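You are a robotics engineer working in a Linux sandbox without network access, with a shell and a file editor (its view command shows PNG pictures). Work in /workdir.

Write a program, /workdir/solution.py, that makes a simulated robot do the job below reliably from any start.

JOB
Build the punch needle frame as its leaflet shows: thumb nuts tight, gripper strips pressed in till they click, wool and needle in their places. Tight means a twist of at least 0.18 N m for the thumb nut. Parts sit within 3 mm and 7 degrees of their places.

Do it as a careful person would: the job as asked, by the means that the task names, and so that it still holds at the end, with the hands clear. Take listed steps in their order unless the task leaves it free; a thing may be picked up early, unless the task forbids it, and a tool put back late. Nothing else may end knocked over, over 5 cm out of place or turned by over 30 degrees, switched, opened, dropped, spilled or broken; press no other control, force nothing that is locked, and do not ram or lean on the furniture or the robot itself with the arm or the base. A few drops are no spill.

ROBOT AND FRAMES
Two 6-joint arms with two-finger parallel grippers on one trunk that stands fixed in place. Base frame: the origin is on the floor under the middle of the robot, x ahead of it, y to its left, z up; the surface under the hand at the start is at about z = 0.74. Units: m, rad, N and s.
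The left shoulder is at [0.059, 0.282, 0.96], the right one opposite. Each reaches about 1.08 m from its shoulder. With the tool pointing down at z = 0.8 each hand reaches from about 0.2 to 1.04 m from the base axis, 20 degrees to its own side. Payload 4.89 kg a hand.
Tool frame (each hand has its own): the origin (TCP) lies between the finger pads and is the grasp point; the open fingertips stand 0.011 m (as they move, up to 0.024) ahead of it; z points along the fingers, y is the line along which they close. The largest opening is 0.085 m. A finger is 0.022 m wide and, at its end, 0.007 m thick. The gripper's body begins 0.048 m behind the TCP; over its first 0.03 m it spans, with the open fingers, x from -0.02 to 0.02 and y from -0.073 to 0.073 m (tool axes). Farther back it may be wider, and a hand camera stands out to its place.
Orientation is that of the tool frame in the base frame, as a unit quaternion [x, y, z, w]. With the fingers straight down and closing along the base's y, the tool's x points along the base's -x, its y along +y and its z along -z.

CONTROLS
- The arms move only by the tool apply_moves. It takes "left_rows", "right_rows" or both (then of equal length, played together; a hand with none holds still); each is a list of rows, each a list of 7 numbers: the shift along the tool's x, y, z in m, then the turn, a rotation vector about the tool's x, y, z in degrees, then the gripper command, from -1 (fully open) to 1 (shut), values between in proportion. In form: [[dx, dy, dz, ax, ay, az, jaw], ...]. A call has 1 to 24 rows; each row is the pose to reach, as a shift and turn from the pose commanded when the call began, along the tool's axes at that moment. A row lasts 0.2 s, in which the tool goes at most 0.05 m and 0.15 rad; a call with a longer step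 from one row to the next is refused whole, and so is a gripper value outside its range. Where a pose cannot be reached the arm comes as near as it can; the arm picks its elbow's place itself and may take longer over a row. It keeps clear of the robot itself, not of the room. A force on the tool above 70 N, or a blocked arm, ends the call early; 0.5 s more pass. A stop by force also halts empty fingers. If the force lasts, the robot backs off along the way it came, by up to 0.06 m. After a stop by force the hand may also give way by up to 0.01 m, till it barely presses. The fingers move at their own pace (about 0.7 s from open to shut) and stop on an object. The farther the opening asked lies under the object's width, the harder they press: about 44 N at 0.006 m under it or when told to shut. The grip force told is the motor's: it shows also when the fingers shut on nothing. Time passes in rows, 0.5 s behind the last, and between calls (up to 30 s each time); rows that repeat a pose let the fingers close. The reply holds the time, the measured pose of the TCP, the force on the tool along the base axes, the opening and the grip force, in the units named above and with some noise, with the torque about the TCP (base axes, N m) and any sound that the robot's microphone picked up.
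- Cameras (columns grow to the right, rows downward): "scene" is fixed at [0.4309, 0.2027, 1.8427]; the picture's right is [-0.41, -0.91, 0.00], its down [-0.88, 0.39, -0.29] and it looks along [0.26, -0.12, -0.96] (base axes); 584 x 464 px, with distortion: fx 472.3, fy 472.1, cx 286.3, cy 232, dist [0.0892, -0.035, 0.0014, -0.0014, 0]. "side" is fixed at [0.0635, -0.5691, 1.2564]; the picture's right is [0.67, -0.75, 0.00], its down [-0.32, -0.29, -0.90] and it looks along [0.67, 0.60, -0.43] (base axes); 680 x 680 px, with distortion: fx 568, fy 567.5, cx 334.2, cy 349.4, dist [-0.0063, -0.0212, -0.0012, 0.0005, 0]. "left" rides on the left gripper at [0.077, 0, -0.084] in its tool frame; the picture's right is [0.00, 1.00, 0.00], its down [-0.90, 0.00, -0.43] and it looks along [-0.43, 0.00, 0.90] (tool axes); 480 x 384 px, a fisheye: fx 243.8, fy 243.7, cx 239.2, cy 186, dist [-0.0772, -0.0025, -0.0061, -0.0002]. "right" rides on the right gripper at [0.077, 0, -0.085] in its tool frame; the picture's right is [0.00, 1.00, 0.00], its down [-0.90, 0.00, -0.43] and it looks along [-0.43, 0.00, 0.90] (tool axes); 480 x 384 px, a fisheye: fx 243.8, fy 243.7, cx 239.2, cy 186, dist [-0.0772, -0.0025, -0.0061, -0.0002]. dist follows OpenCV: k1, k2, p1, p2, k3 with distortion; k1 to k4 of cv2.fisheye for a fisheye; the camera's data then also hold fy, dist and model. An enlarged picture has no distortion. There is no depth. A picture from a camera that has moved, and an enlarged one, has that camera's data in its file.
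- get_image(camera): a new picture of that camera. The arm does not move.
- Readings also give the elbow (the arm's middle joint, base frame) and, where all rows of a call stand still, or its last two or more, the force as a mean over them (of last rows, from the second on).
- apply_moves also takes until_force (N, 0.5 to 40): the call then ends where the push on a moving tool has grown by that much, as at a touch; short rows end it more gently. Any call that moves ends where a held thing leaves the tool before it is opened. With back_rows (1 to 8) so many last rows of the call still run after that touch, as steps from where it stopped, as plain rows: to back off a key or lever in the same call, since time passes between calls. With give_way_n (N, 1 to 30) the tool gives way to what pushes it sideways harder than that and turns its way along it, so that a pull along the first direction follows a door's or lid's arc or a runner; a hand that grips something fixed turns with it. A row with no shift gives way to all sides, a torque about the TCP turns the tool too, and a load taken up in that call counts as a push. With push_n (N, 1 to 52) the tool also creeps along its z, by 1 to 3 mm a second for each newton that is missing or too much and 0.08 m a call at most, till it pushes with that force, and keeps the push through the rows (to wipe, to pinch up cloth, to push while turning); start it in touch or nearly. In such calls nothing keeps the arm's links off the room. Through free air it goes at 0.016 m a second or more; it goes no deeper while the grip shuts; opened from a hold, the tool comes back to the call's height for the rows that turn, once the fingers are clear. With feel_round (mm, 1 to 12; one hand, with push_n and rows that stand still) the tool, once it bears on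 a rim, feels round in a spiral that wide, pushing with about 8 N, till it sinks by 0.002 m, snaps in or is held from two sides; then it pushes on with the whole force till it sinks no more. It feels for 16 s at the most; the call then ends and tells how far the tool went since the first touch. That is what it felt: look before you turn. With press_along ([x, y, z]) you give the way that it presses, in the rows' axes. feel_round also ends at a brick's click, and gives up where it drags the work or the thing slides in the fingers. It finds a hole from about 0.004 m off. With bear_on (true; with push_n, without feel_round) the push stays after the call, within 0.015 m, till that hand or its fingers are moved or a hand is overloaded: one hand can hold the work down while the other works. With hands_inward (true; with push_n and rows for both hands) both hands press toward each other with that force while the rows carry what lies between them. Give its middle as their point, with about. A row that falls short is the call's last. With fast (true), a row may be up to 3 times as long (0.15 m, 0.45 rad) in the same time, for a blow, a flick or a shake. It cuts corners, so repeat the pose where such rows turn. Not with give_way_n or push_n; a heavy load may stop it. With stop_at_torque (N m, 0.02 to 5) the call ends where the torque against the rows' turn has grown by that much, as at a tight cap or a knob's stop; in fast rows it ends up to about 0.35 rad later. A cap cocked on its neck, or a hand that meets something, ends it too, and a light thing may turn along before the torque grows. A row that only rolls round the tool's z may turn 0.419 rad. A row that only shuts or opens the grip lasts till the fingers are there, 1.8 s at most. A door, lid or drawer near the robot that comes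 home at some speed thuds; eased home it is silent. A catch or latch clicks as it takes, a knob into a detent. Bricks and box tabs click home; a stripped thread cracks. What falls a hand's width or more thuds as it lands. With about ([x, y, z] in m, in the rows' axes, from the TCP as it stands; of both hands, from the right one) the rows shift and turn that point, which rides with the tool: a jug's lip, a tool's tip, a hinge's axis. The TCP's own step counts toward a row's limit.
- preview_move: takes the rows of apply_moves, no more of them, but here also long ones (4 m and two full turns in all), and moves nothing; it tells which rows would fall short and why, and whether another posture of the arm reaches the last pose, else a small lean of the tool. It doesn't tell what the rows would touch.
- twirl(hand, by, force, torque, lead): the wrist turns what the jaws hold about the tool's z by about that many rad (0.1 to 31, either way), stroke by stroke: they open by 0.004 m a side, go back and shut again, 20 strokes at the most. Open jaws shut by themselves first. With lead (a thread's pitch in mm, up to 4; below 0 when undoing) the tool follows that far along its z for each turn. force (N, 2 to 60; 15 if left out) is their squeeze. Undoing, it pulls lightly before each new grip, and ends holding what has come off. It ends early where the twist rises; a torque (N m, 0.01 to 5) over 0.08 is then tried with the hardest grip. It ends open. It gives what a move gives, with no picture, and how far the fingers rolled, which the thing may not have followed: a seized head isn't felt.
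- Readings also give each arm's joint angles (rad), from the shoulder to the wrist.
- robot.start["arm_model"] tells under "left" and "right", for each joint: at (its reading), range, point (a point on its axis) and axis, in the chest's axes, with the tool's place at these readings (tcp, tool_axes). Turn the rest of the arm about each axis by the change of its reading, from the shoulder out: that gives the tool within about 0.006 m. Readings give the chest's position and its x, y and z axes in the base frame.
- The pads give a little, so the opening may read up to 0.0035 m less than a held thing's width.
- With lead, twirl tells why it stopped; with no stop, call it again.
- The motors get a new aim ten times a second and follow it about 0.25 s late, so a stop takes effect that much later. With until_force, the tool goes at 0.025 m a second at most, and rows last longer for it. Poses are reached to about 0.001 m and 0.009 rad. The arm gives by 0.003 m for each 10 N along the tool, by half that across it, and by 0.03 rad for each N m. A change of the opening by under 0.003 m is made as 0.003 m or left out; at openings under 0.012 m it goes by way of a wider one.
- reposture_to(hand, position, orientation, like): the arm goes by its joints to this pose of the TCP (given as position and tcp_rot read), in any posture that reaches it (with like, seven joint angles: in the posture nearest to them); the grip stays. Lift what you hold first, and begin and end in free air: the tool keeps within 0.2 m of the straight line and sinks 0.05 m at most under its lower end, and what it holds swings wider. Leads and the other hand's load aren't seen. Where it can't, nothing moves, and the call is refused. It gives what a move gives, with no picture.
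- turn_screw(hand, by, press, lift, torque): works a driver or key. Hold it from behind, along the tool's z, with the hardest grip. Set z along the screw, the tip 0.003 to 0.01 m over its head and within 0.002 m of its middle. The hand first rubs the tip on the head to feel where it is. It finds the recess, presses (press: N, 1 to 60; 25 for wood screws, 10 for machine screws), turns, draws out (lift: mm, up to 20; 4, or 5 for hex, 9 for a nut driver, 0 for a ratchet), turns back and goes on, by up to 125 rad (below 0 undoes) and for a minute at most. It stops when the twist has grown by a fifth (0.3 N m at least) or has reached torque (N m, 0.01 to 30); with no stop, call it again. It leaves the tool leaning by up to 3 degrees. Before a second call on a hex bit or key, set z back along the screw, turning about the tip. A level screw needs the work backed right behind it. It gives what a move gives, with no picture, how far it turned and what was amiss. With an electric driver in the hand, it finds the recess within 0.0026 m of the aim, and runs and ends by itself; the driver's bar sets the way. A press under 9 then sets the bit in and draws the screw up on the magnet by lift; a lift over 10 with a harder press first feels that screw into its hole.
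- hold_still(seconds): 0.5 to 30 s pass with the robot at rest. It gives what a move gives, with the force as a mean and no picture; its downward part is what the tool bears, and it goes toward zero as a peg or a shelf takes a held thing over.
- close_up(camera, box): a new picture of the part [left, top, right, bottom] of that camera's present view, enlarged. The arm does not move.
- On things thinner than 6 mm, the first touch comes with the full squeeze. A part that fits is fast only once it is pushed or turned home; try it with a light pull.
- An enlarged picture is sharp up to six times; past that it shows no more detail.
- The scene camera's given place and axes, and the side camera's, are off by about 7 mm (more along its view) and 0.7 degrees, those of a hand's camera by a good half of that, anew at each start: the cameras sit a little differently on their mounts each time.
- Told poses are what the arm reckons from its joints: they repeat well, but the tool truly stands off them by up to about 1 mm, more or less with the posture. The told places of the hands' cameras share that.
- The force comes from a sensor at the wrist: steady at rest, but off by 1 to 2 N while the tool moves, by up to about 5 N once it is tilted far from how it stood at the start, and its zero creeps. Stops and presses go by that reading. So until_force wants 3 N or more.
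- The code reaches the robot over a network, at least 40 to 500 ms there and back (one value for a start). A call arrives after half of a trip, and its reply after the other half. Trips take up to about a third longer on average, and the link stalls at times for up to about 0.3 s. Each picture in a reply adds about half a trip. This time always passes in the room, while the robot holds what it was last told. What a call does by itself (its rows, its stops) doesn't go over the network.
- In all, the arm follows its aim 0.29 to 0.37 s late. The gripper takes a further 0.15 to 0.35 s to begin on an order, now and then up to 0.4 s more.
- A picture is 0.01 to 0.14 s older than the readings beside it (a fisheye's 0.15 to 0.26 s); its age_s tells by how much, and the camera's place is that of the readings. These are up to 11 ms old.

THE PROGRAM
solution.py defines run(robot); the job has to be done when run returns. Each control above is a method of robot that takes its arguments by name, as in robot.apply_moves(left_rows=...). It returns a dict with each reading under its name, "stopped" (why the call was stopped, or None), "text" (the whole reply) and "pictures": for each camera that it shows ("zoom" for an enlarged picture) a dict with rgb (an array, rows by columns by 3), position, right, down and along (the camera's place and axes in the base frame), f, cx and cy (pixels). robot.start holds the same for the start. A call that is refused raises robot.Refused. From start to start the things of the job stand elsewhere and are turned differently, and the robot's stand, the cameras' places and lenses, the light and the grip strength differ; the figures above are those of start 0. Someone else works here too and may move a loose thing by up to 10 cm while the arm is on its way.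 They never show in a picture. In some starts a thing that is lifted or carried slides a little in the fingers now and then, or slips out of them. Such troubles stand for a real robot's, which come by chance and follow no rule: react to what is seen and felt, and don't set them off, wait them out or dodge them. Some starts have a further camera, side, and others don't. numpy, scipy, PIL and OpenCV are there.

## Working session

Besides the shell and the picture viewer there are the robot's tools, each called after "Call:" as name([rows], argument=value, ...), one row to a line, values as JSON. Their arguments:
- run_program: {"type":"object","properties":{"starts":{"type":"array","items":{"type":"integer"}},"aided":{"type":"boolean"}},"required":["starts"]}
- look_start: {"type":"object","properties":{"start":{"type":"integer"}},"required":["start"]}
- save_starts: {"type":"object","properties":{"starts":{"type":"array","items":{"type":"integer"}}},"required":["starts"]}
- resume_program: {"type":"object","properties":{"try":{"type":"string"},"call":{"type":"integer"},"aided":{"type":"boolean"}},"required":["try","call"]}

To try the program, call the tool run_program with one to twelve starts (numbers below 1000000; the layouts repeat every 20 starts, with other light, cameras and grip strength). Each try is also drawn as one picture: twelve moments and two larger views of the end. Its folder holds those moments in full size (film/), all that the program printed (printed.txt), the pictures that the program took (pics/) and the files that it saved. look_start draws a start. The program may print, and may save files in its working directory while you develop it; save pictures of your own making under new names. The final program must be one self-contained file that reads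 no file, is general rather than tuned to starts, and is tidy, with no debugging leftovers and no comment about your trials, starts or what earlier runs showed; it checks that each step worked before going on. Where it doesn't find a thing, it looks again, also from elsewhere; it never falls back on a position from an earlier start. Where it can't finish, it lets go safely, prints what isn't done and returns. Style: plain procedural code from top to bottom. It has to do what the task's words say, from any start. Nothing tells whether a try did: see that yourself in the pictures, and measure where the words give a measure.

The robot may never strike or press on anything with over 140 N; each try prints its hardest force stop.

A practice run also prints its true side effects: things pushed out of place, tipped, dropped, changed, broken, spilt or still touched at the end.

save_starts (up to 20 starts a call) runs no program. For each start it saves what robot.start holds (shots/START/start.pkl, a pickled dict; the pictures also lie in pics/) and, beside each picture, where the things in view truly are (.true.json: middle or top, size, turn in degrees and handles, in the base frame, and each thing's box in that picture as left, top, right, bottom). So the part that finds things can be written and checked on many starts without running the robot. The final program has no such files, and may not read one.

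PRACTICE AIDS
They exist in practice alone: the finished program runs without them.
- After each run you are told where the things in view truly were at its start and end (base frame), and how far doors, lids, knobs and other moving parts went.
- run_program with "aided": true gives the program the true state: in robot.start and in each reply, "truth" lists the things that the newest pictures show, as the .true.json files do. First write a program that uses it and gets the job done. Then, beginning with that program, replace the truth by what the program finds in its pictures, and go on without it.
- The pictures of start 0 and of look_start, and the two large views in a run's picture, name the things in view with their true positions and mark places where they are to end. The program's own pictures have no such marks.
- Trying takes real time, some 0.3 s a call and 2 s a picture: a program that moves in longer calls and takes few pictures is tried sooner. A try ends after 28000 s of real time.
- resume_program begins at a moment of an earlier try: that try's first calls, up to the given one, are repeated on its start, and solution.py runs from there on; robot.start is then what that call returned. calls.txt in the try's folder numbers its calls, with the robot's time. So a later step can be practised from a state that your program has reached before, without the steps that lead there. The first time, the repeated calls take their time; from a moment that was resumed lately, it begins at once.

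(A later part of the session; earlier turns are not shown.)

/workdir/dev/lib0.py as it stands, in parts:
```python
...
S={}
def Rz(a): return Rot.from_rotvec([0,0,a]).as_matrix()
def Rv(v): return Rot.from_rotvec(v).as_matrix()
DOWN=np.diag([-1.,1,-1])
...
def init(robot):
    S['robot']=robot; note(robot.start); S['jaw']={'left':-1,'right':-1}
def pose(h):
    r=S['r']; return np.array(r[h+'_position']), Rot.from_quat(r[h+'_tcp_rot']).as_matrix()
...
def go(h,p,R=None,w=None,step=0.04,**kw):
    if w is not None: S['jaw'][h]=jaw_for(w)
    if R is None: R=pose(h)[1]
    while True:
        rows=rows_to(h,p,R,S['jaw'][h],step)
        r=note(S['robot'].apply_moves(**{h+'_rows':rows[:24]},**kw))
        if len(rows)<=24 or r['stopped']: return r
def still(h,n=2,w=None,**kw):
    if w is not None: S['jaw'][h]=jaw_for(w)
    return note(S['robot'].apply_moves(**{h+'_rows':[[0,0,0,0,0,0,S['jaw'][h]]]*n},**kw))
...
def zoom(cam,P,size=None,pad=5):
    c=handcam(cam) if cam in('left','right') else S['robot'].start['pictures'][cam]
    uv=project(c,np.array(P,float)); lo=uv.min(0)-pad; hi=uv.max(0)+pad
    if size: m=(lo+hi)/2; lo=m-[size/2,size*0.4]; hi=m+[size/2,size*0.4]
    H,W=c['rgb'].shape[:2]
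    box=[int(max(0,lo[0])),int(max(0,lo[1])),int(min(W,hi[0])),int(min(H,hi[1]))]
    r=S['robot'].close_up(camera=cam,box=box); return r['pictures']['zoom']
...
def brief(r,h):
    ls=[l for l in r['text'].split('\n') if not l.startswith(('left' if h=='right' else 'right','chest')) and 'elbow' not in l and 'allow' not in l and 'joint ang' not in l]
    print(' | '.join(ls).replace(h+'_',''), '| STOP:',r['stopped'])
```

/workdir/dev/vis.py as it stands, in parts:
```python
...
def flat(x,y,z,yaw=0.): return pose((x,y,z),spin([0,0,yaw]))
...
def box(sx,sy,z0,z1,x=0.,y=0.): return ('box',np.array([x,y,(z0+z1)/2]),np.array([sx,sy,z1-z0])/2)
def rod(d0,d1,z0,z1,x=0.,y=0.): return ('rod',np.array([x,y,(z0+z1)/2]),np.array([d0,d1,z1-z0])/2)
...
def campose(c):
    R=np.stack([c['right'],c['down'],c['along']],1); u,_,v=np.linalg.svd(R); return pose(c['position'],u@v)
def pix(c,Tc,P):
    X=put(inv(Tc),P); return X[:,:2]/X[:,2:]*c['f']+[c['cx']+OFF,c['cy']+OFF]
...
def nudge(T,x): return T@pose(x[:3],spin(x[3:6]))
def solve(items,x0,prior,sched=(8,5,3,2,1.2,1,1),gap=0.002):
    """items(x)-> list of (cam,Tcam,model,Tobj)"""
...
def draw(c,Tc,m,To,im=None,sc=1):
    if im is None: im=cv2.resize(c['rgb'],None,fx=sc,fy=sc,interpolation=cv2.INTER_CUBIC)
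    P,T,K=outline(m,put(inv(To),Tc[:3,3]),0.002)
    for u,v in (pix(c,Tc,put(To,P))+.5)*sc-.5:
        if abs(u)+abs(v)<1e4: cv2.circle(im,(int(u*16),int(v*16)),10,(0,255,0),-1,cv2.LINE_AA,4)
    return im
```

```bash
cd /workdir/dev && cat > g3.py <<'E'
import pickle,vis,sys
from vis import *
np.set_printoptions(precision=2,suppress=True,linewidth=170)
L=pickle.load(open('../runs/004_start7/geo7.pkl','rb'))
cal={h:pickle.load(open(f'cal_{h}_0.pkl','rb'))[4:] for h in('left','right')}
for l in L: l['cam']['T']=nudge(campose(l['cam']),cal[l['h']])
ims=[]
def fit(name,ids,mk,p0,d0,pz=1e-6,show=(0,),dp=None,gap=0.0015):
    def items(x): return [(L[i]['cam'],L[i]['cam']['T'],mk(x[4:]),flat(*x[:4])) for i in ids]
    x=np.r_[p0[:3],np.radians(p0[3]),np.array(d0)*1e-3]
    x,*_=solve(items,x,[.01,.01,pz,.05]+[1e-6]*len(d0),sched=(8,5,3),gap=gap)
    x,rms,fr,sd=solve(items,x,[.01,.01,pz,.05]+(dp or [.003]*len(d0)),sched=(8,6,5,4,3,2,1.5,1,1),gap=gap)
    print(name,'rms %.2f fr %.2f'%(rms,fr),x[:4]*1e3,'dims',x[4:]*1e3)
    for k in show: ims.append(draw(*items(x)[k]))
fit('leg',(17,19),lambda d:dict(solids=[box(d[0],d[0],0.02,d[1]),rod(d[2],d[2],d[1],d[3])],holes=[]),(.573,-.292,.75,-91),(26,92,6,125))
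fit('spindle',(18,20),lambda d:dict(solids=[rod(d[0],d[0],0.022,d[1])],holes=[]),(.71,-.193,.749,-91),(10,85))
fit('long',(27,28,29,30,31,32),lambda d:dict(solids=[box(d[0],d[1],0,d[2]),box(d[3],d[1],d[2],d[4])],holes=[box(d[5],d[6],d[2],d[4])]+[rod(d[7],d[7],0,d[2],s*d[8]) for s in(1,-1)]),(.597,.508,.746,5),(260,30,10,200,20,151,13,8,115),show=(1,4))
fit('short',(27,28,29,30,31,32),lambda d:dict(solids=[box(d[0],d[1],d[2],d[4]),box(d[3],d[1],0,d[2])],holes=[box(d[5],d[6],d[2],d[4])]+[rod(d[7],d[7],0,d[4],s*d[8]) for s in(1,-1)]),(.602,.45,.746,5),(200,30,10,140,20,91,13,8,85),show=(4,))
fit('nut',(33,35),lambda d:dict(solids=[rod(d[0],d[0],0,d[1])],holes=[rod(d[2],d[2],0,d[1])]),(.461,.055,.746,5),(28,16,6.6))
fit('wool',(34,36),lambda d:dict(solids=[rod(d[0],d[0],0,d[1])],holes=[rod(d[2],d[2],0,d[3]),rod(d[4],d[4],0,d[3])]),(.46,-.009,.746,5),(54,41,13,42,16))
ims.append(L[20]['cam']['rgb'])
cv2.imwrite('../pics/a.png',np.vstack([np.hstack(ims[:4]),np.hstack(ims[4:8])])[:,:,::-1])
E
time python3 g3.py
```

```text
leg rms 0.44 fr 0.63 [  573.76  -291.55   750.   -1586.48] dims [ 25.69  92.39   5.55 124.78]
spindle rms 0.15 fr 0.92 [  710.95  -193.96   749.   -1588.25] dims [ 9.85 84.34]
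long rms 0.30 fr 0.82 [596.51 508.5  746.    86.81] dims [259.21  29.62  11.06 198.65  21.49 157.23  13.04   7.37 114.65]
short rms 0.22 fr 0.90 [600.36 450.94 746.    87.25] dims [201.92  29.63  21.15 140.79  21.15  91.    13.     8.    85.  ]
nut rms 0.43 fr 0.46 [461.28  55.76 746.    87.3 ] dims [26.92 17.96  6.56]
wool rms 0.44 fr 0.53 [459.93  -8.47 746.    87.33] dims [54.02 37.41 13.73 42.87 16.86]
real	0m3.679s
user	0m2.147s
sys	0m0.145s
```

View /workdir/pics/a.png

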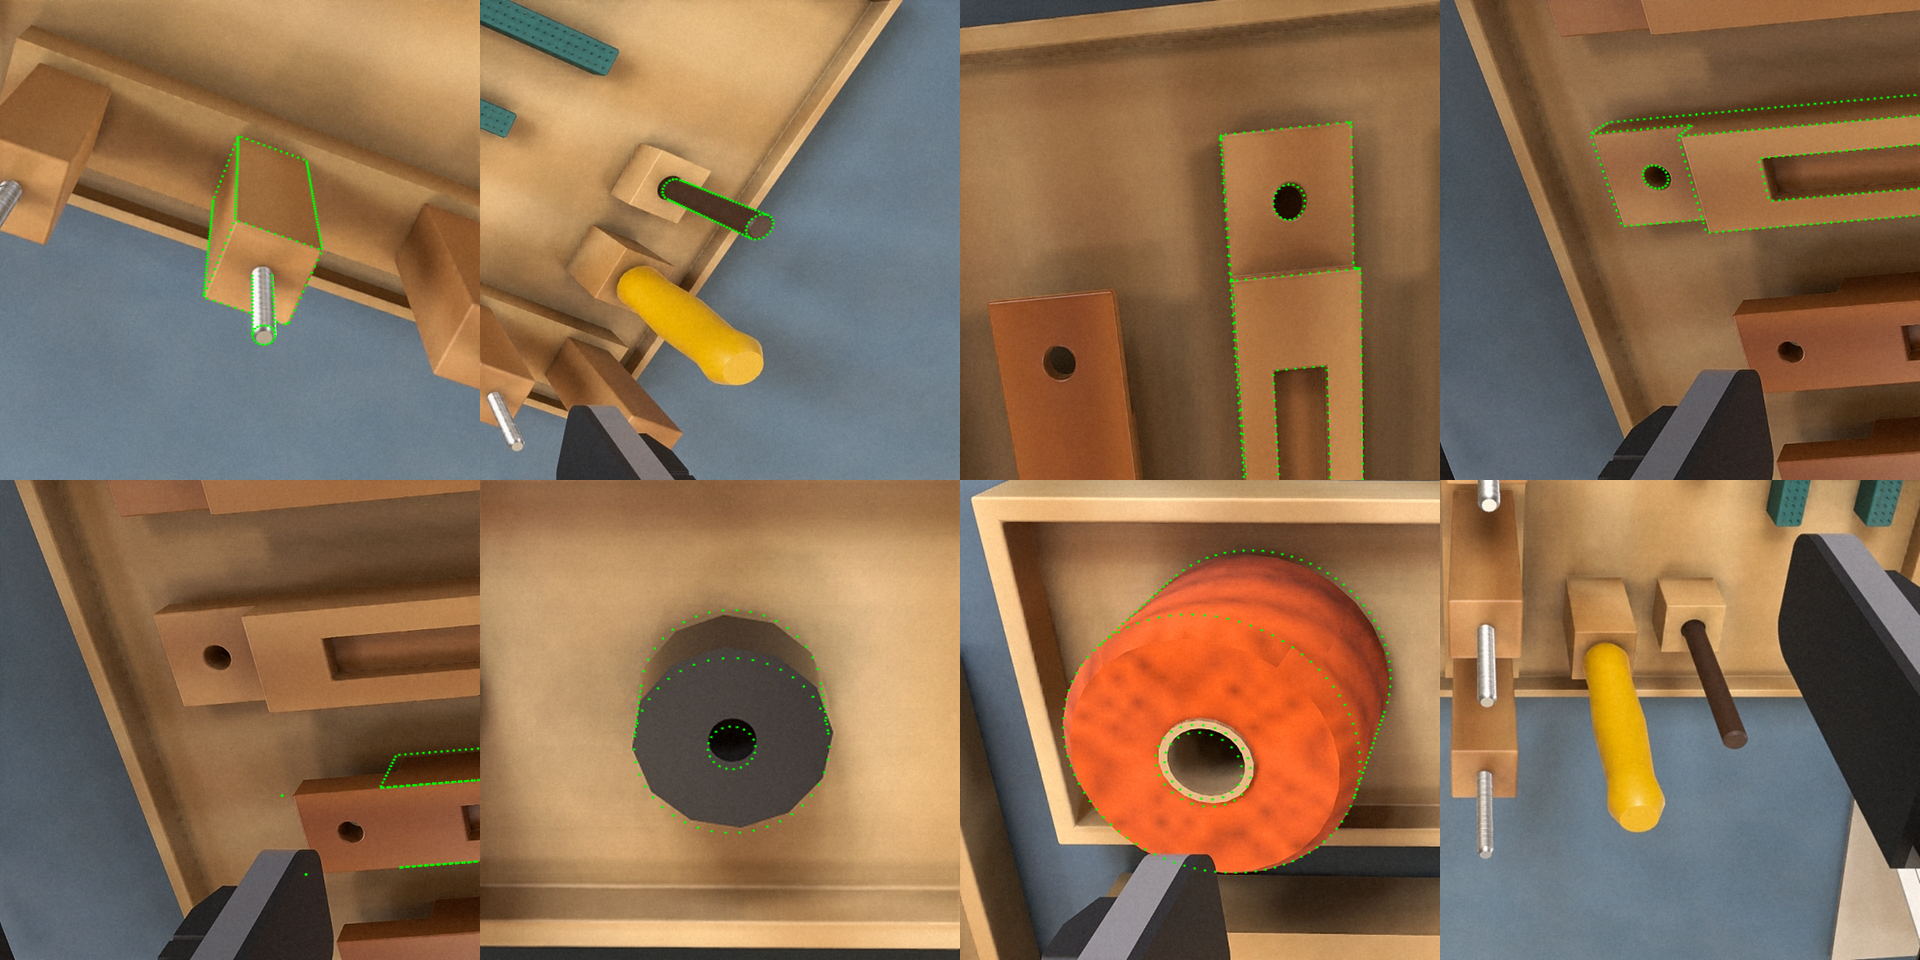

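```bash
cd /workdir/dev && cat > e3.py <<'E'
LOG=[]
def shot(h,tag,P,size=None):
    c=zoom(h,P,size); LOG.append(dict(h=h,tag=tag,cam=c,pose=pose('right'),w=S['r']['right_opening']))
def fine(h,p,R,n=2,show=False):
    go(h,p,R)
    for k in range(n):
        e=np.r_[(pose(h)[0]-p)*1e3,Rot.from_matrix(R.T@pose(h)[1]).as_rotvec()*1e3]
        if show: print(np.round(e,1),end=' ')
        go(h,p,R)
    if show: print(np.round(np.r_[(pose(h)[0]-p)*1e3,Rot.from_matrix(R.T@pose(h)[1]).as_rotvec()*1e3],1))
def run(robot):
    init(robot); h='right'
    go('left',[0.35,0.55,1.1],DOWN)
    p=np.array([0.45,-0.2,1.05]); R=Rz(np.radians(43))@DOWN
    for w in(0.085,0.03,0.0):
        go(h,p,R,w); still(h,4); shot('side','grip',[p+[0,0,0.04]],150)
    R=Rz(np.radians(133))@DOWN; go(h,p,R); shot('side','grip',[p+[0,0,0.06]],200)
    R=Rz(np.radians(-1))@DOWN
    leg=np.array([0.5738,-0.2916,0.834])
    go(h,leg+[0,0,0.1],R,0.045); fine(h,leg+[0,0,0.05],R,3,True); fine(h,leg,R,3,True)
    brief(still(h,1,w=0.0),h)
    brief(go(h,leg+[0,0,0.03],R,step=0.005),h)
    go(h,leg+[0,0,0.14],R); shot(h,'held',[pose(h)[0]-[0,0,0.04]],130)
    go(h,p,R); shot('side','heldleg',[p-[0,0,0.02]],130)
    m=np.array([0.62963,0.11468,0.764])+Rz(np.radians(-91))@[0.083,-0.085,0]
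    go(h,m+[0,0,0.2],R); fine(h,m+[0,0,0.089],R,3,True); shot(h,'over',[m],70)
    r=go(h,m+[0,0,0.06],R,step=0.002,until_force=5); brief(r,h); shot(h,'touch',[m],70)
    r=still(h,2,push_n=15,feel_round=3); brief(r,h); shot(h,'felt',[m],70)
    brief(go(h,pose(h)[0]+[0,0,0.01],R,step=0.002,until_force=6),h)
    pickle.dump(LOG,open('geo.pkl','wb'))
E
cat lib0.py e3.py > ../solution.py
```

```text
(no output)
```

Call:
run_program(starts=[7])

```text
start 7: the program ran to its end; ended at 56 s after 38 calls; force stops 0; side effects: frame leg1 is still touched; picture: runs/005_start7/film.png
truly, at the start (base frame, m): frame base middle [0.629, 0.114, 0.763], turned -91.0 degrees; frame leg middle [0.501, -0.291, 0.813], turned -91.0 degrees; frame leg middle [0.573, -0.292, 0.813], turned -91.0 degrees; frame leg middle [0.645, -0.293, 0.813], turned -91.0 degrees; frame leg middle [0.717, -0.294, 0.813], turned -91.0 degrees; long rail middle [0.592, 0.565, 0.756], turned 5.0 degrees; long rail middle [0.597, 0.507, 0.756], turned 5.0 degrees; short rail middle [0.602, 0.449, 0.756], turned 5.0 degrees; short rail middle [0.608, 0.392, 0.756], turned 5.0 degrees; wool spindle middle [0.71, -0.193, 0.791], turned -91.0 degrees; rug wool cake middle [0.46, -0.01, 0.767], turned -90.0 degrees; rug needle middle [0.71, -0.238, 0.809], turned -91.0 degrees; thumb nut middle [0.473, 0.235, 0.754], turned 166.0 degrees; thumb nut middle [0.47, 0.179, 0.754], turned 17.0 degrees; thumb nut middle [0.46, 0.129, 0.754], turned -90.0 degrees; thumb nut middle [0.461, 0.054, 0.754], turned -145.0 degrees
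truly, at the end (base frame, m): frame base middle [0.63, 0.114, 0.763], turned -91.0 degrees; frame leg middle [0.501, -0.291, 0.813], turned -91.0 degrees; frame leg middle [0.545, 0.032, 0.818], turned -91.0 degrees; frame leg middle [0.645, -0.293, 0.813], turned -91.0 degrees; frame leg middle [0.717, -0.294, 0.813], turned -91.0 degrees; long rail middle [0.592, 0.565, 0.756], turned 5.0 degrees; long rail middle [0.597, 0.507, 0.756], turned 5.0 degrees; short rail middle [0.602, 0.449, 0.756], turned 5.0 degrees; short rail middle [0.608, 0.392, 0.756], turned 5.0 degrees; wool spindle middle [0.71, -0.193, 0.791], turned -91.0 degrees; rug wool cake middle [0.46, -0.01, 0.767], turned -90.0 degrees; rug needle middle [0.71, -0.238, 0.809], turned -91.0 degrees; thumb nut middle [0.473, 0.235, 0.754], turned 166.0 degrees; thumb nut middle [0.47, 0.179, 0.754], turned 17.0 degrees; thumb nut middle [0.46, 0.129, 0.754], turned -90.0 degrees; thumb nut middle [0.461, 0.054, 0.754], turned -145.0 degrees
[ 0.  -0.4  0.7  4.  -4.  -3.5] [-0.4 -0.3 -0.5  4.  -4.  -3.5] [ 0.3  0.5 -0.5  0.1  6.   4.5] [ 0.1  0.3  0.4 -8.   2.1 -3.5]
[-0.2 -0.4  0.1  4.  -4.   4.5] [-0.1 -0.3  0.1  0.   4.  -3.5] [ 0.4  0.7  0.4  3.9 -6.  -3.5] [-0.1 -0.6 -0.6 -8.   0.1  4.5]
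clock: 29.9 | position: [0.5738, -0.2921, 0.8337] | tcp_rot: [0.011, 1.0, 0.004, 0.0] | contact_force: [0.7, 0.8, 0.1] | mean force: [0.58, 0.66, 0.03] | wrist_torque: [-0.1, 0.09, 0.02] | opening: 0.026 | grip_force: 42.9 | STOP: None
clock: 32.0 | position: [0.5739, -0.2922, 0.8636] | tcp_rot: [0.007, 1.0, 0.0, -0.001] | contact_force: [-0.1, 1.3, -1.3] | wrist_torque: [-0.19, -0.01, 0.0] | opening: 0.026 | grip_force: 43.4 | STOP: None
[ 0.2 -0.2  0.3  2.  -0.  -5.5] [ 0.1 -0.2  0.1  2.  -0.   4.5] [ 0.1 -0.2  0.1  2.  -0.   2.5] [-0.1 -0.3 -0.1 -6.  -3.9 -5.5]
clock: 44.0 | position: [0.5436, 0.0327, 0.8461] | tcp_rot: [0.007, 1.0, 0.002, 0.001] | contact_force: [1.6, 0.0, -1.6] | wrist_torque: [-0.12, 0.06, 0.02] | opening: 0.026 | grip_force: 42.3 | stopped in row 6 (right hand): the force on the tool changed by as much as was asked; the commanded pose now lies on the row's line, as far along as the tool got | STOP: stopped in row 6 (right hand): the force on the tool changed by as much as was asked; the commanded pose now lies on the row's line, as far along as the tool got
clock: 54.2 | position: [0.546, 0.0322, 0.8296] | tcp_rot: [0.006, 1.0, 0.003, -0.018] | contact_force: [0.1, -0.3, -0.6] | mean force: [0.4, -1.38, 6.18] | wrist_torque: [-0.08, 0.06, 0.01] | opening: 0.026 | grip_force: 42.6 | the right tool went since the first touch: [0.0026, -0.0005, 0.0001] | stopped in row 2 (right hand): it sank and bears again, or is held from two sides; the commanded pose is now the measured one | STOP: stopped in row 2 (right hand): it sank and bears again, or is held from two sides; the commanded pose is now the measured one
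clock: 56.3 | position: [0.5452, 0.0319, 0.8386] | tcp_rot: [0.008, 1.0, 0.003, -0.006] | contact_force: [-3.2, 1.4, -1.7] | wrist_torque: [-0.25, 0.23, 0.03] | opening: 0.026 | grip_force: 42.9 | STOP: None
```

```bash
cd /workdir; python3 - <<'E'
import pickle,cv2,numpy as np,glob
L=pickle.load(open('runs/005_start7/geo.pkl','rb'))
print([(i,l['tag'],l['cam']['rgb'].shape,l['cam']['f'],l['w']) for i,l in enumerate(L)])
def f(i):
    im=L[i]['cam']['rgb']; s=480/max(im.shape[:2]); im=cv2.resize(im,None,fx=s,fy=s,interpolation=cv2.INTER_AREA); o=np.zeros((480,480,3),np.uint8); o[:im.shape[0],:im.shape[1]]=im; return o
ims=[f(i) for i in (0,1,2,3,4,5,7,8)]
cv2.imwrite('pics/a.png',np.vstack([np.hstack(ims[j:j+4]) for j in range(0,8,4)])[:,:,::-1])
E
```

```text
[(0, 'grip', (680, 680, 3), 2911.2, 0.0853), (1, 'grip', (680, 680, 3), 2911.2, 0.0296), (2, 'grip', (680, 680, 3), 2911.2, 0.0), (3, 'grip', (680, 680, 3), 2180.7, 0.0), (4, 'held', (480, 480, 3), 834.1, 0.026), (5, 'heldleg', (680, 680, 3), 3363.8, 0.026), (6, 'over', (480, 480, 3), 1641.1, 0.026), (7, 'touch', (480, 480, 3), 1647.8, 0.026), (8, 'felt', (480, 480, 3), 1644.5, 0.026)]
```

View /workdir/pics/a.png

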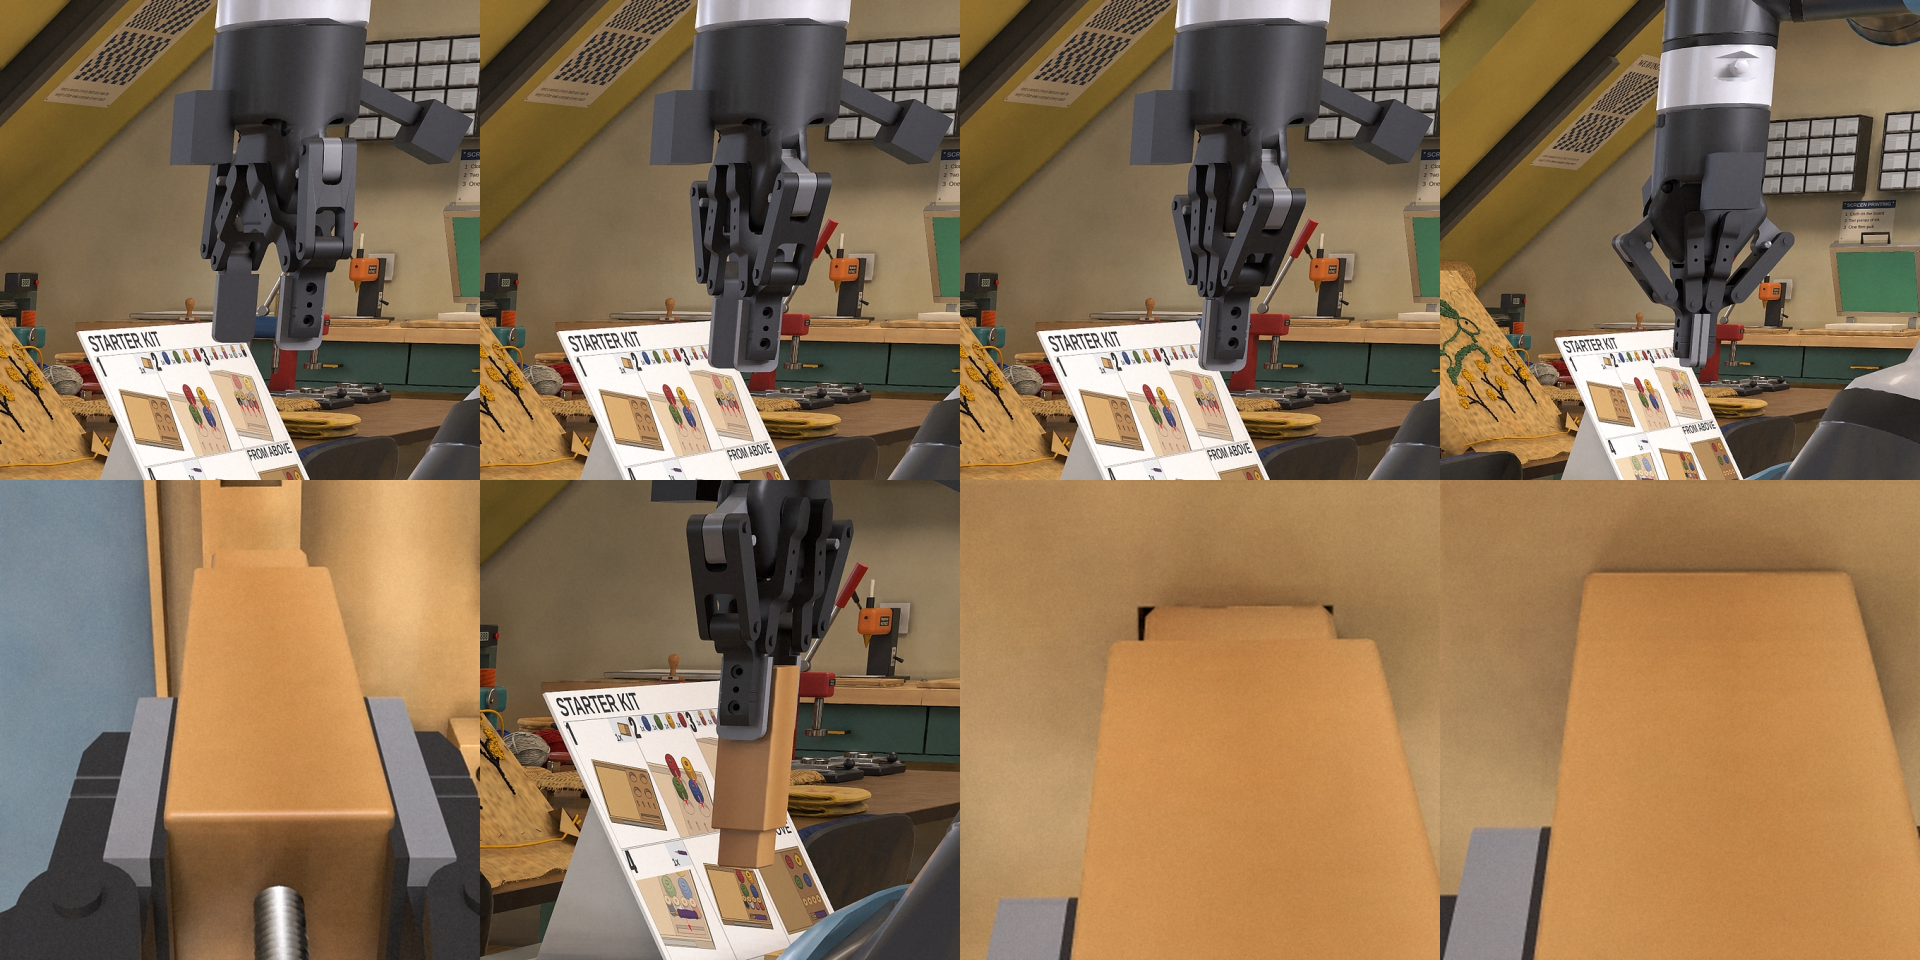

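```bash
cd /workdir/dev && cat > e4.py <<'E'
LOG=[]
def shot(h,tag,P,size=None):
    c=zoom(h,P,size); LOG.append(dict(h=h,tag=tag,cam=c,right=pose('right'),left=pose('left'),w=S['r']['right_opening']))
def view(h,target,yaw,dist,tilt=0):
    R=Rz(np.radians(yaw))@DOWN@Rv([0,np.radians(tilt),0]); al=R@[-0.4311,0,0.9023]
    go(h,np.array(target)-dist*al-R@[0.077,0,-0.0845],R); still(h,2)
def run(robot):
    init(robot); h='right'
    go('left',[0.35,0.55,1.1],DOWN); go(h,[0.35,-0.5,1.1],DOWN)
    for y in(-0.19,0.11,0.48): shot('scene','tray',[[0.58+a,y+b,0.75] for a in(-.19,.19) for b in(-.15,.15)])
    for yaw in(0,-90,90):
        view(h,[0.575,-0.15,0.755],yaw,0.26); shot(h,'strips',[[0.575,-0.15,0.755]],190)
    for yaw in(0,-90):
        view(h,[0.415,-0.29,0.75],yaw,0.25); shot(h,'side',[[0.415,-0.29,0.75]],130)
    R=Rz(np.radians(89))@DOWN; n=np.array([0.7102,-0.2385,0.855])
    go(h,n+[0,0,0.1],R,0.035); go(h,n,R,step=0.01); brief(still(h,1,w=0),h); go(h,n+[0,0,0.05],R,step=0.005)
    p=np.array([0.5,-0.1,1.0]); go(h,n+[0,0,0.15],R); go(h,p,R); shot(h,'held',[p-[0,0,0.04]],130)
    Rl=Rv([np.radians(-50),0,0])@Rz(np.radians(-90))@DOWN
    al=Rl@[-0.4311,0,0.9023]; go('left',p-[0,0,0.045]-0.25*al-Rl@[0.077,0,-0.0845],Rl); shot('left','needle',[p-[0,0,0.045]],140); shot('left','grip',[p+[0,0,0.04]],170)
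    go('left',[0.35,0.55,1.1],DOWN)
    go(h,n+[0,0,0.15],R); go(h,n+[0,0,0.045],R); brief(go(h,n-[0,0,0.002],R,step=0.003,until_force=5),h); still(h,1,w=0.035); go(h,n+[0,0,0.15],R)
    # empty-handed handover poses
    c=np.array([0.5,0.0,0.98])
    Ra=Rv([np.radians(45),0,0])@DOWN; Rb=Rv([np.radians(-45),0,0])@Rz(np.radians(-179))@DOWN
    go(h,c+[-0.03,0,0]-Ra[:,2]*0.019,Ra,0.016)
    go('left',[0.5,0.25,1.1],Rz(np.radians(-90))@DOWN,0.03); go('left',[0.5,0.25,1.1],Rz(np.radians(-160))@DOWN); go('left',c+[0.03,0,0]-Rb[:,2]*0.08,Rb)
    print(S['r']['left_joint angles'],S['r']['right_joint angles'])
    brief(go('left',c+[0.03,0,0]-Rb[:,2]*0.022,Rb,step=0.01),'left'); shot('scene','hand',[c],100)
    for dx in(0.02,0.012,0.005,0.0):
        r=go('left',c+[dx,0,0]-Rb[:,2]*0.022,Rb,step=0.004); print(dx,r['left_position'],r['left_contact_force'],r['stopped'],r['text'].split('\n')[-1][:200])
    pickle.dump(LOG,open('geo.pkl','wb'))
E
cat lib0.py e4.py > ../solution.py
```

```text
(no output)
```

Call:
run_program(starts=[7])

```text
start 7: the program ran to its end; ended at 82 s after 46 calls; force stops 0; side effects: none; picture: runs/006_start7/film.png
truly, at the start (base frame, m): frame base middle [0.629, 0.114, 0.763], turned -91.0 degrees; frame leg middle [0.501, -0.291, 0.813], turned -91.0 degrees; frame leg middle [0.573, -0.292, 0.813], turned -91.0 degrees; frame leg middle [0.645, -0.293, 0.813], turned -91.0 degrees; frame leg middle [0.717, -0.294, 0.813], turned -91.0 degrees; long rail middle [0.592, 0.565, 0.756], turned 5.0 degrees; long rail middle [0.597, 0.507, 0.756], turned 5.0 degrees; short rail middle [0.602, 0.449, 0.756], turned 5.0 degrees; short rail middle [0.608, 0.392, 0.756], turned 5.0 degrees; wool spindle middle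 [0.71, -0.193, 0.791], turned -91.0 degrees; rug wool cake middle [0.46, -0.01, 0.767], turned -90.0 degrees; rug needle middle [0.71, -0.238, 0.809], turned -91.0 degrees; thumb nut middle [0.473, 0.235, 0.754], turned 166.0 degrees; thumb nut middle [0.47, 0.179, 0.754], turned 17.0 degrees; thumb nut middle [0.46, 0.129, 0.754], turned -90.0 degrees; thumb nut middle [0.461, 0.054, 0.754], turned -145.0 degrees
truly, at the end (base frame, m): frame base middle [0.629, 0.114, 0.763], turned -91.0 degrees; frame leg middle [0.501, -0.291, 0.813], turned -91.0 degrees; frame leg middle [0.573, -0.292, 0.813], turned -91.0 degrees; frame leg middle [0.645, -0.293, 0.813], turned -91.0 degrees; frame leg middle [0.717, -0.294, 0.813], turned -91.0 degrees; long rail middle [0.592, 0.565, 0.756], turned 5.0 degrees; long rail middle [0.597, 0.507, 0.756], turned 5.0 degrees; short rail middle [0.602, 0.449, 0.756], turned 5.0 degrees; short rail middle [0.608, 0.392, 0.756], turned 5.0 degrees; wool spindle middle [0.71, -0.193, 0.791], turned -91.0 degrees; rug wool cake middle [0.46, -0.01, 0.767], turned -90.0 degrees; rug needle middle [0.71, -0.238, 0.809], turned -91.0 degrees; thumb nut middle [0.473, 0.235, 0.754], turned 166.0 degrees; thumb nut middle [0.47, 0.179, 0.754], turned 17.0 degrees; thumb nut middle [0.46, 0.129, 0.754], turned -90.0 degrees; thumb nut middle [0.461, 0.054, 0.754], turned -145.0 degrees
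clock: 39.7 | position: [0.7105, -0.2395, 0.8549] | tcp_rot: [-0.7, 0.714, -0.002, -0.002] | contact_force: [-0.9, 1.0, 0.6] | mean force: [-0.49, 0.7, 0.32] | wrist_torque: [-0.16, -0.12, 0.03] | opening: 0.0203 | grip_force: 42.3 | STOP: None
clock: 61.2 | position: [0.7107, -0.2386, 0.8547] | tcp_rot: [-0.7, 0.714, -0.001, -0.001] | contact_force: [-0.4, -0.5, 2.2] | wrist_torque: [-0.03, -0.07, 0.02] | opening: 0.0203 | grip_force: 42.1 | STOP: None
[0.122, 0.106, 0.0, 1.958, 2.187, 0.794, -2.951] [0.236, 0.113, 0.0, 2.119, 2.466, 0.81, 0.332]
clock: 77.2 | position: [0.53, 0.0153, 0.9953] | tcp_rot: [0.924, 0.009, -0.003, 0.383] | contact_force: [0.8, -0.8, 0.0] | wrist_torque: [0.14, 0.07, -0.05] | opening: 0.0304 | grip_force: 0.0 | STOP: None
0.02 [0.5203, 0.0155, 0.9954] [0.8, -0.5, 0.4] None chest axes: [[1.0, 0.0, 0.0], [0.0, 1.0, 0.0], [0.0, 0.0, 1.0]]
0.012 [0.5118, 0.0152, 0.9958] [1.2, -0.8, 0.2] None chest axes: [[1.0, 0.0, -0.0001], [0.0, 1.0, 0.0], [0.0001, 0.0, 1.0]]
0.005 [0.5051, 0.0158, 0.9957] [1.0, -0.6, 0.7] None chest axes: [[1.0, 0.0, 0.0], [0.0, 1.0, 0.0], [0.0, 0.0, 1.0]]
0.0 [0.4994, 0.0153, 0.996] [1.0, -0.6, 0.3] None chest axes: [[1.0, 0.0, 0.0], [0.0, 1.0, 0.0], [0.0, 0.0, 1.0]]
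```

```bash
cd /workdir; python3 - <<'E'
import pickle,cv2,numpy as np,glob
L=pickle.load(open('runs/006_start7/geo.pkl','rb'))
print([(i,l['tag']) for i,l in enumerate(L)])
def f(i):
    im=L[i]['cam']['rgb']; s=480/max(im.shape[:2]); im=cv2.resize(im,None,fx=s,fy=s,interpolation=cv2.INTER_AREA); o=np.zeros((480,480,3),np.uint8); o[:im.shape[0],:im.shape[1]]=im; return o
ims=[f(i) for i in (3,4,6,7,8,9,10,11)]
cv2.imwrite('pics/a.png',np.vstack([np.hstack(ims[j:j+4]) for j in range(0,8,4)])[:,:,::-1])
E
```

```text
[(0, 'tray'), (1, 'tray'), (2, 'tray'), (3, 'strips'), (4, 'strips'), (5, 'strips'), (6, 'side'), (7, 'side'), (8, 'held'), (9, 'needle'), (10, 'grip'), (11, 'hand')]
```

View /workdir/pics/a.png

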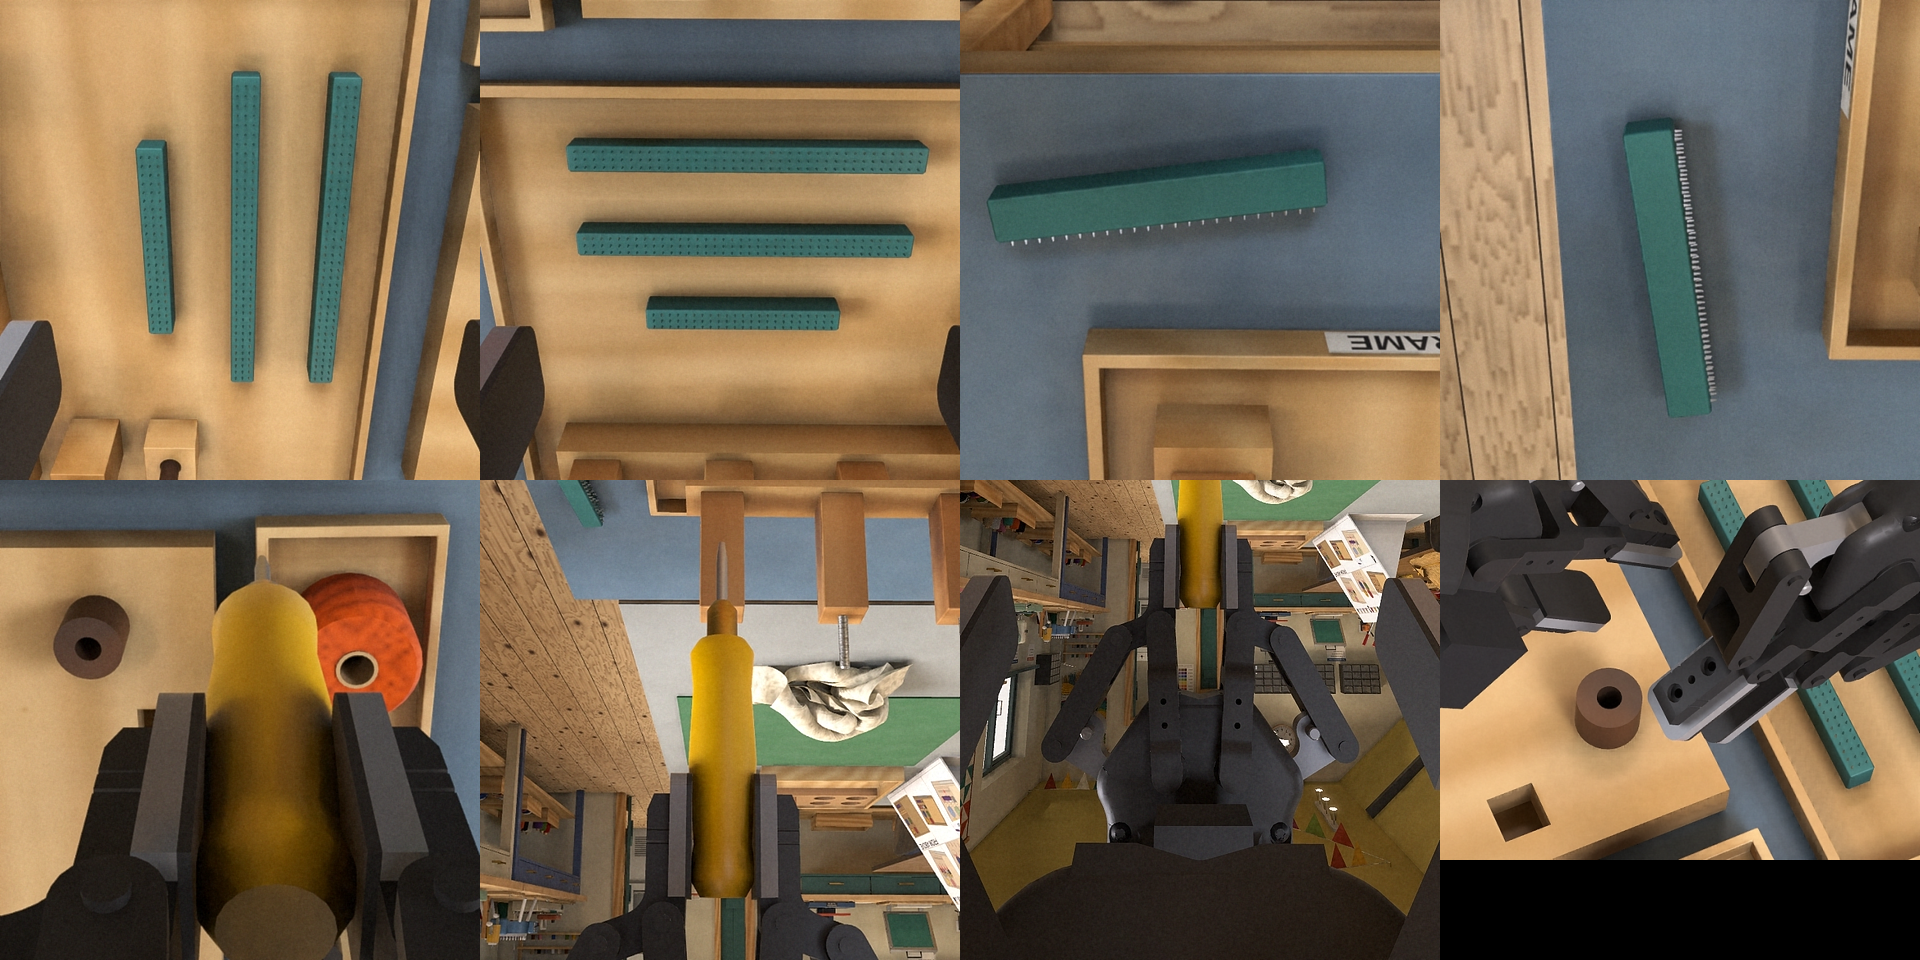

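```bash
cd /workdir/dev && cat > g4.py <<'E'
import pickle,vis,sys,json
from vis import *
np.set_printoptions(precision=2,suppress=True,linewidth=170)
L=pickle.load(open('../runs/006_start7/geo.pkl','rb')); L0=pickle.load(open('../runs/004_start7/geo7.pkl','rb')); L5=pickle.load(open('../runs/005_start7/geo.pkl','rb'))
cal={h:pickle.load(open(f'cal_{h}_0.pkl','rb'))[4:] for h in('left','right')}
for l in L+L0+L5: l['cam']['T']=nudge(campose(l['cam']),cal.get(l['h'],np.zeros(6)))
def back(l,u,v,z):
    c=l['cam']; d=c['T'][:3,:3]@[(u-c['cx'])/c['f'],(v-c['cy'])/c['f'],1]; return c['T'][:3,3]+d*(z-c['T'][2,3])/d[2]
ims=[]
def fit(name,V,mk,p0,d0,pz=1e-6,show=(0,),dp=None,gap=0.0015,T0=None):
    def items(x): return [(l['cam'],l['cam']['T'],mk(x[4:]),flat(*x[:4]) if T0 is None else T0@flat(*x[:4])) for l in V]
    x=np.r_[p0[:3],np.radians(p0[3]),np.array(d0)*1e-3]
    x,*_=solve(items,x,[.01,.01,pz,.05]+[1e-6]*len(d0),sched=(8,5,3),gap=gap)
    x,rms,fr,sd=solve(items,x,[.01,.01,pz,.05]+(dp or [.003]*len(d0)),sched=(6,5,4,3,2,1.5,1,1),gap=gap)
    print(name,'rms %.2f fr %.2f'%(rms,fr),x[:4]*1e3,'dims',x[4:]*1e3)
    for k in show: ims.append(cv2.resize(draw(*items(x)[k]),(480,480)))
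    return x
bx=lambda d:dict(solids=[box(d[0],d[1],0,d[2])],holes=[])
def seg(l,a,b,z):
    a,b=back(l,*a,z),back(l,*b,z); print('len',np.linalg.norm(a-b)); return (*((a+b)/2)[:2],z-.014,np.degrees(np.arctan2(*(b-a)[1::-1])))
fit('longstrip',L[3:6],bx,seg(L[3],(246,75),(242,381),.76),(156,12,14),pz=.002,show=())
fit('shortstrip',L[3:6],bx,seg(L[3],(151,147),(162,333),.76),(90,12,14),pz=.002,show=(1,))
fit('sidestrip',L[6:8],bx,seg(L[6],(33,220),(365,185),.752)[:2]+(.74,seg(L[6],(33,220),(365,185),.752)[3]),(90,14,12),pz=.002,show=())
fit('short',[L0[i] for i in range(27,33)],lambda d:dict(solids=[box(d[0],d[1],.01,.02),box(d[2],d[1],0,.01)],holes=[box(d[3],d[4],.01,.02)]+[rod(d[5],d[5],0,.02,s*d[6]) for s in(1,-1)]),(.6018,.4509,.7473,5),(200,30,140,91,13,7.5,85),pz=.002,show=())
# needle profile from the side view
l=L[9]; c=l['cam']; p,R=l['right']
for name,v,u0,u1 in(('tip',62,241,243),('steel',78,236,247),('steel',118,236,247),('fer',121,232,250),('fer',128,228,255),('fer',154,227,256),('h',156,222,261),('h',172,211,273),('h',195,213,271),('h',250,209,275),('h',290,210,274),('h',350,216,268),('h',392,211,273),('top',417,219,264)):
    out=[]
    for u in(u0,u1):
        d=c['T'][:3,:3]@[(u-c['cx'])/c['f'],(v-c['cy'])/c['f'],1]; o=c['T'][:3,3]; n=R[:,0]; out.append(o+d*((p-o)@n)/(d@n))
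    print(name,'z %.1f d %.1f'%(1e3*(out[0][2]-p[2]+.105),1e3*np.linalg.norm(out[0]-out[1])),end='; ')
print()
l=L5[4]; p,R=l['pose']
fit('heldleg',[l,L5[6],L5[7]][:1],lambda d:dict(solids=[box(.026,.026,d[0],.092),box(d[1],d[1],d[2],d[0]),rod(.006,.006,.092,.126)],holes=[]),(*p[:2],p[2]-.084,-1),(18,20,2),pz=.002,dp=[.003,1e-6,.003])
def hand(w):
    tip=.011+.935*(np.sqrt(.05715**2-(w/2-.0049)**2)-.043); S=[]
    for s in(1,-1):
        S+=[box(.022,.007,tip-.008,tip,0,s*(w/2+.0035)),box(.022,.013,tip-.04,tip-.008,0,s*(w/2+.0065)),box(.039,.03,tip-.058,tip-.038,0,s*(w/2+.016)),box(.039,.05,-.09,tip-.058,0,s*(.04+w/10))]
    return dict(solids=S+[box(.06,.075,-.10,-.062),rod(.08,.08,-.2,-.10),box(.034,.03,-.115,-.075,.083),box(.024,.04,-.12,-.075,-.048)],holes=[])
l=L[10]; ims.append(draw(l['cam'],l['cam']['T'],hand(.0203),pose(*l['right'])))
for i in(3,0):
  l=L5[i]; ims.append(cv2.resize(draw(l['cam'],l['cam']['T'],hand(l['w']),pose(*l['pose'])),(480,480)))
# scene camera registration and trays
B=dict(solids=[box(.34,.22,-.024,0),rod(.028,.028,0,.022,.135,-.06)],holes=[box(.0207,.0207,-.01,0,x,y) for x in (-.147,.083) for y in(-.085,.085)])
TB=flat(.6293,.1148,.764,-1.588); c=L[1]['cam']
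x,rms,fr,sd=solve(lambda x:[(c,nudge(c['T'],x),B,TB)],np.zeros(6),[.007]*3+[.012]*3,sched=(12,12,8,8,5,3,2,1,1)); print('scene',x*1e3,rms,fr)
for l in L[:3]: l['cam']['T']=nudge(l['cam']['T'],x)
pickle.dump(L[:3],open('trayviews.pkl','wb'))
for l in L[:3]:
    c=l['cam']; X,Y=np.meshgrid(np.arange(480),np.arange(480)); y0=back(l,292,231,.76)[1]
    P=np.stack([.80-Y*.001,round(y0,2)+.24-X*.001,0*X+.76],-1).reshape(-1,3); uv=pix(c,c['T'],P).reshape(480,480,2).astype(np.float32)
    print('ortho left y',round(y0,2)+.24); ims.append(cv2.remap(c['rgb'],uv[...,0],uv[...,1],1))
cv2.imwrite('../pics/a.png',np.vstack([np.hstack(ims[:4]),np.hstack(ims[4:8])])[:,:,::-1])
E
python3 g4.py
```

```text
len 0.15485431201163743
longstrip rms 0.24 fr 0.87 [ 580.71 -152.85  746.73  -17.08] dims [154.92  11.43  13.29]
len 0.09517405511080139
shortstrip rms 0.41 fr 0.89 [ 580.16 -193.61  747.06  -17.23] dims [95.19 11.67 12.77]
len 0.0945736127567468
len 0.0945736127567468
sidestrip rms 0.42 fr 0.71 [ 406.47 -308.64  740.59 1686.26] dims [91.63 13.45 11.37]
short rms 0.31 fr 0.83 [601.52 450.99 747.07  87.19] dims [197.75  29.58 139.58  95.99  13.     7.67  84.85]
tip z -1.7 d 0.7; steel z 4.4 d 3.8; steel z 19.2 d 3.7; fer z 20.3 d 6.1; fer z 22.8 d 9.1; fer z 32.2 d 9.7; h z 32.9 d 13.0; h z 38.5 d 20.6; h z 46.5 d 19.1; h z 65.2 d 21.4; h z 78.4 d 20.4; h z 97.5 d 16.3; h z 110.4 d 19.2; top z 118.0 d 13.8; 
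heldleg rms 0.53 fr 0.56 [ 573.81 -290.16  890.92  -20.87] dims [16.51 20.   -1.15]
scene [-24.72 -68.45   5.61 -65.8   25.35  -3.94] 0.30996011588780786 0.6
ortho left y 0.04999999999999999
ortho left y 0.35
ortho left y 0.6
```

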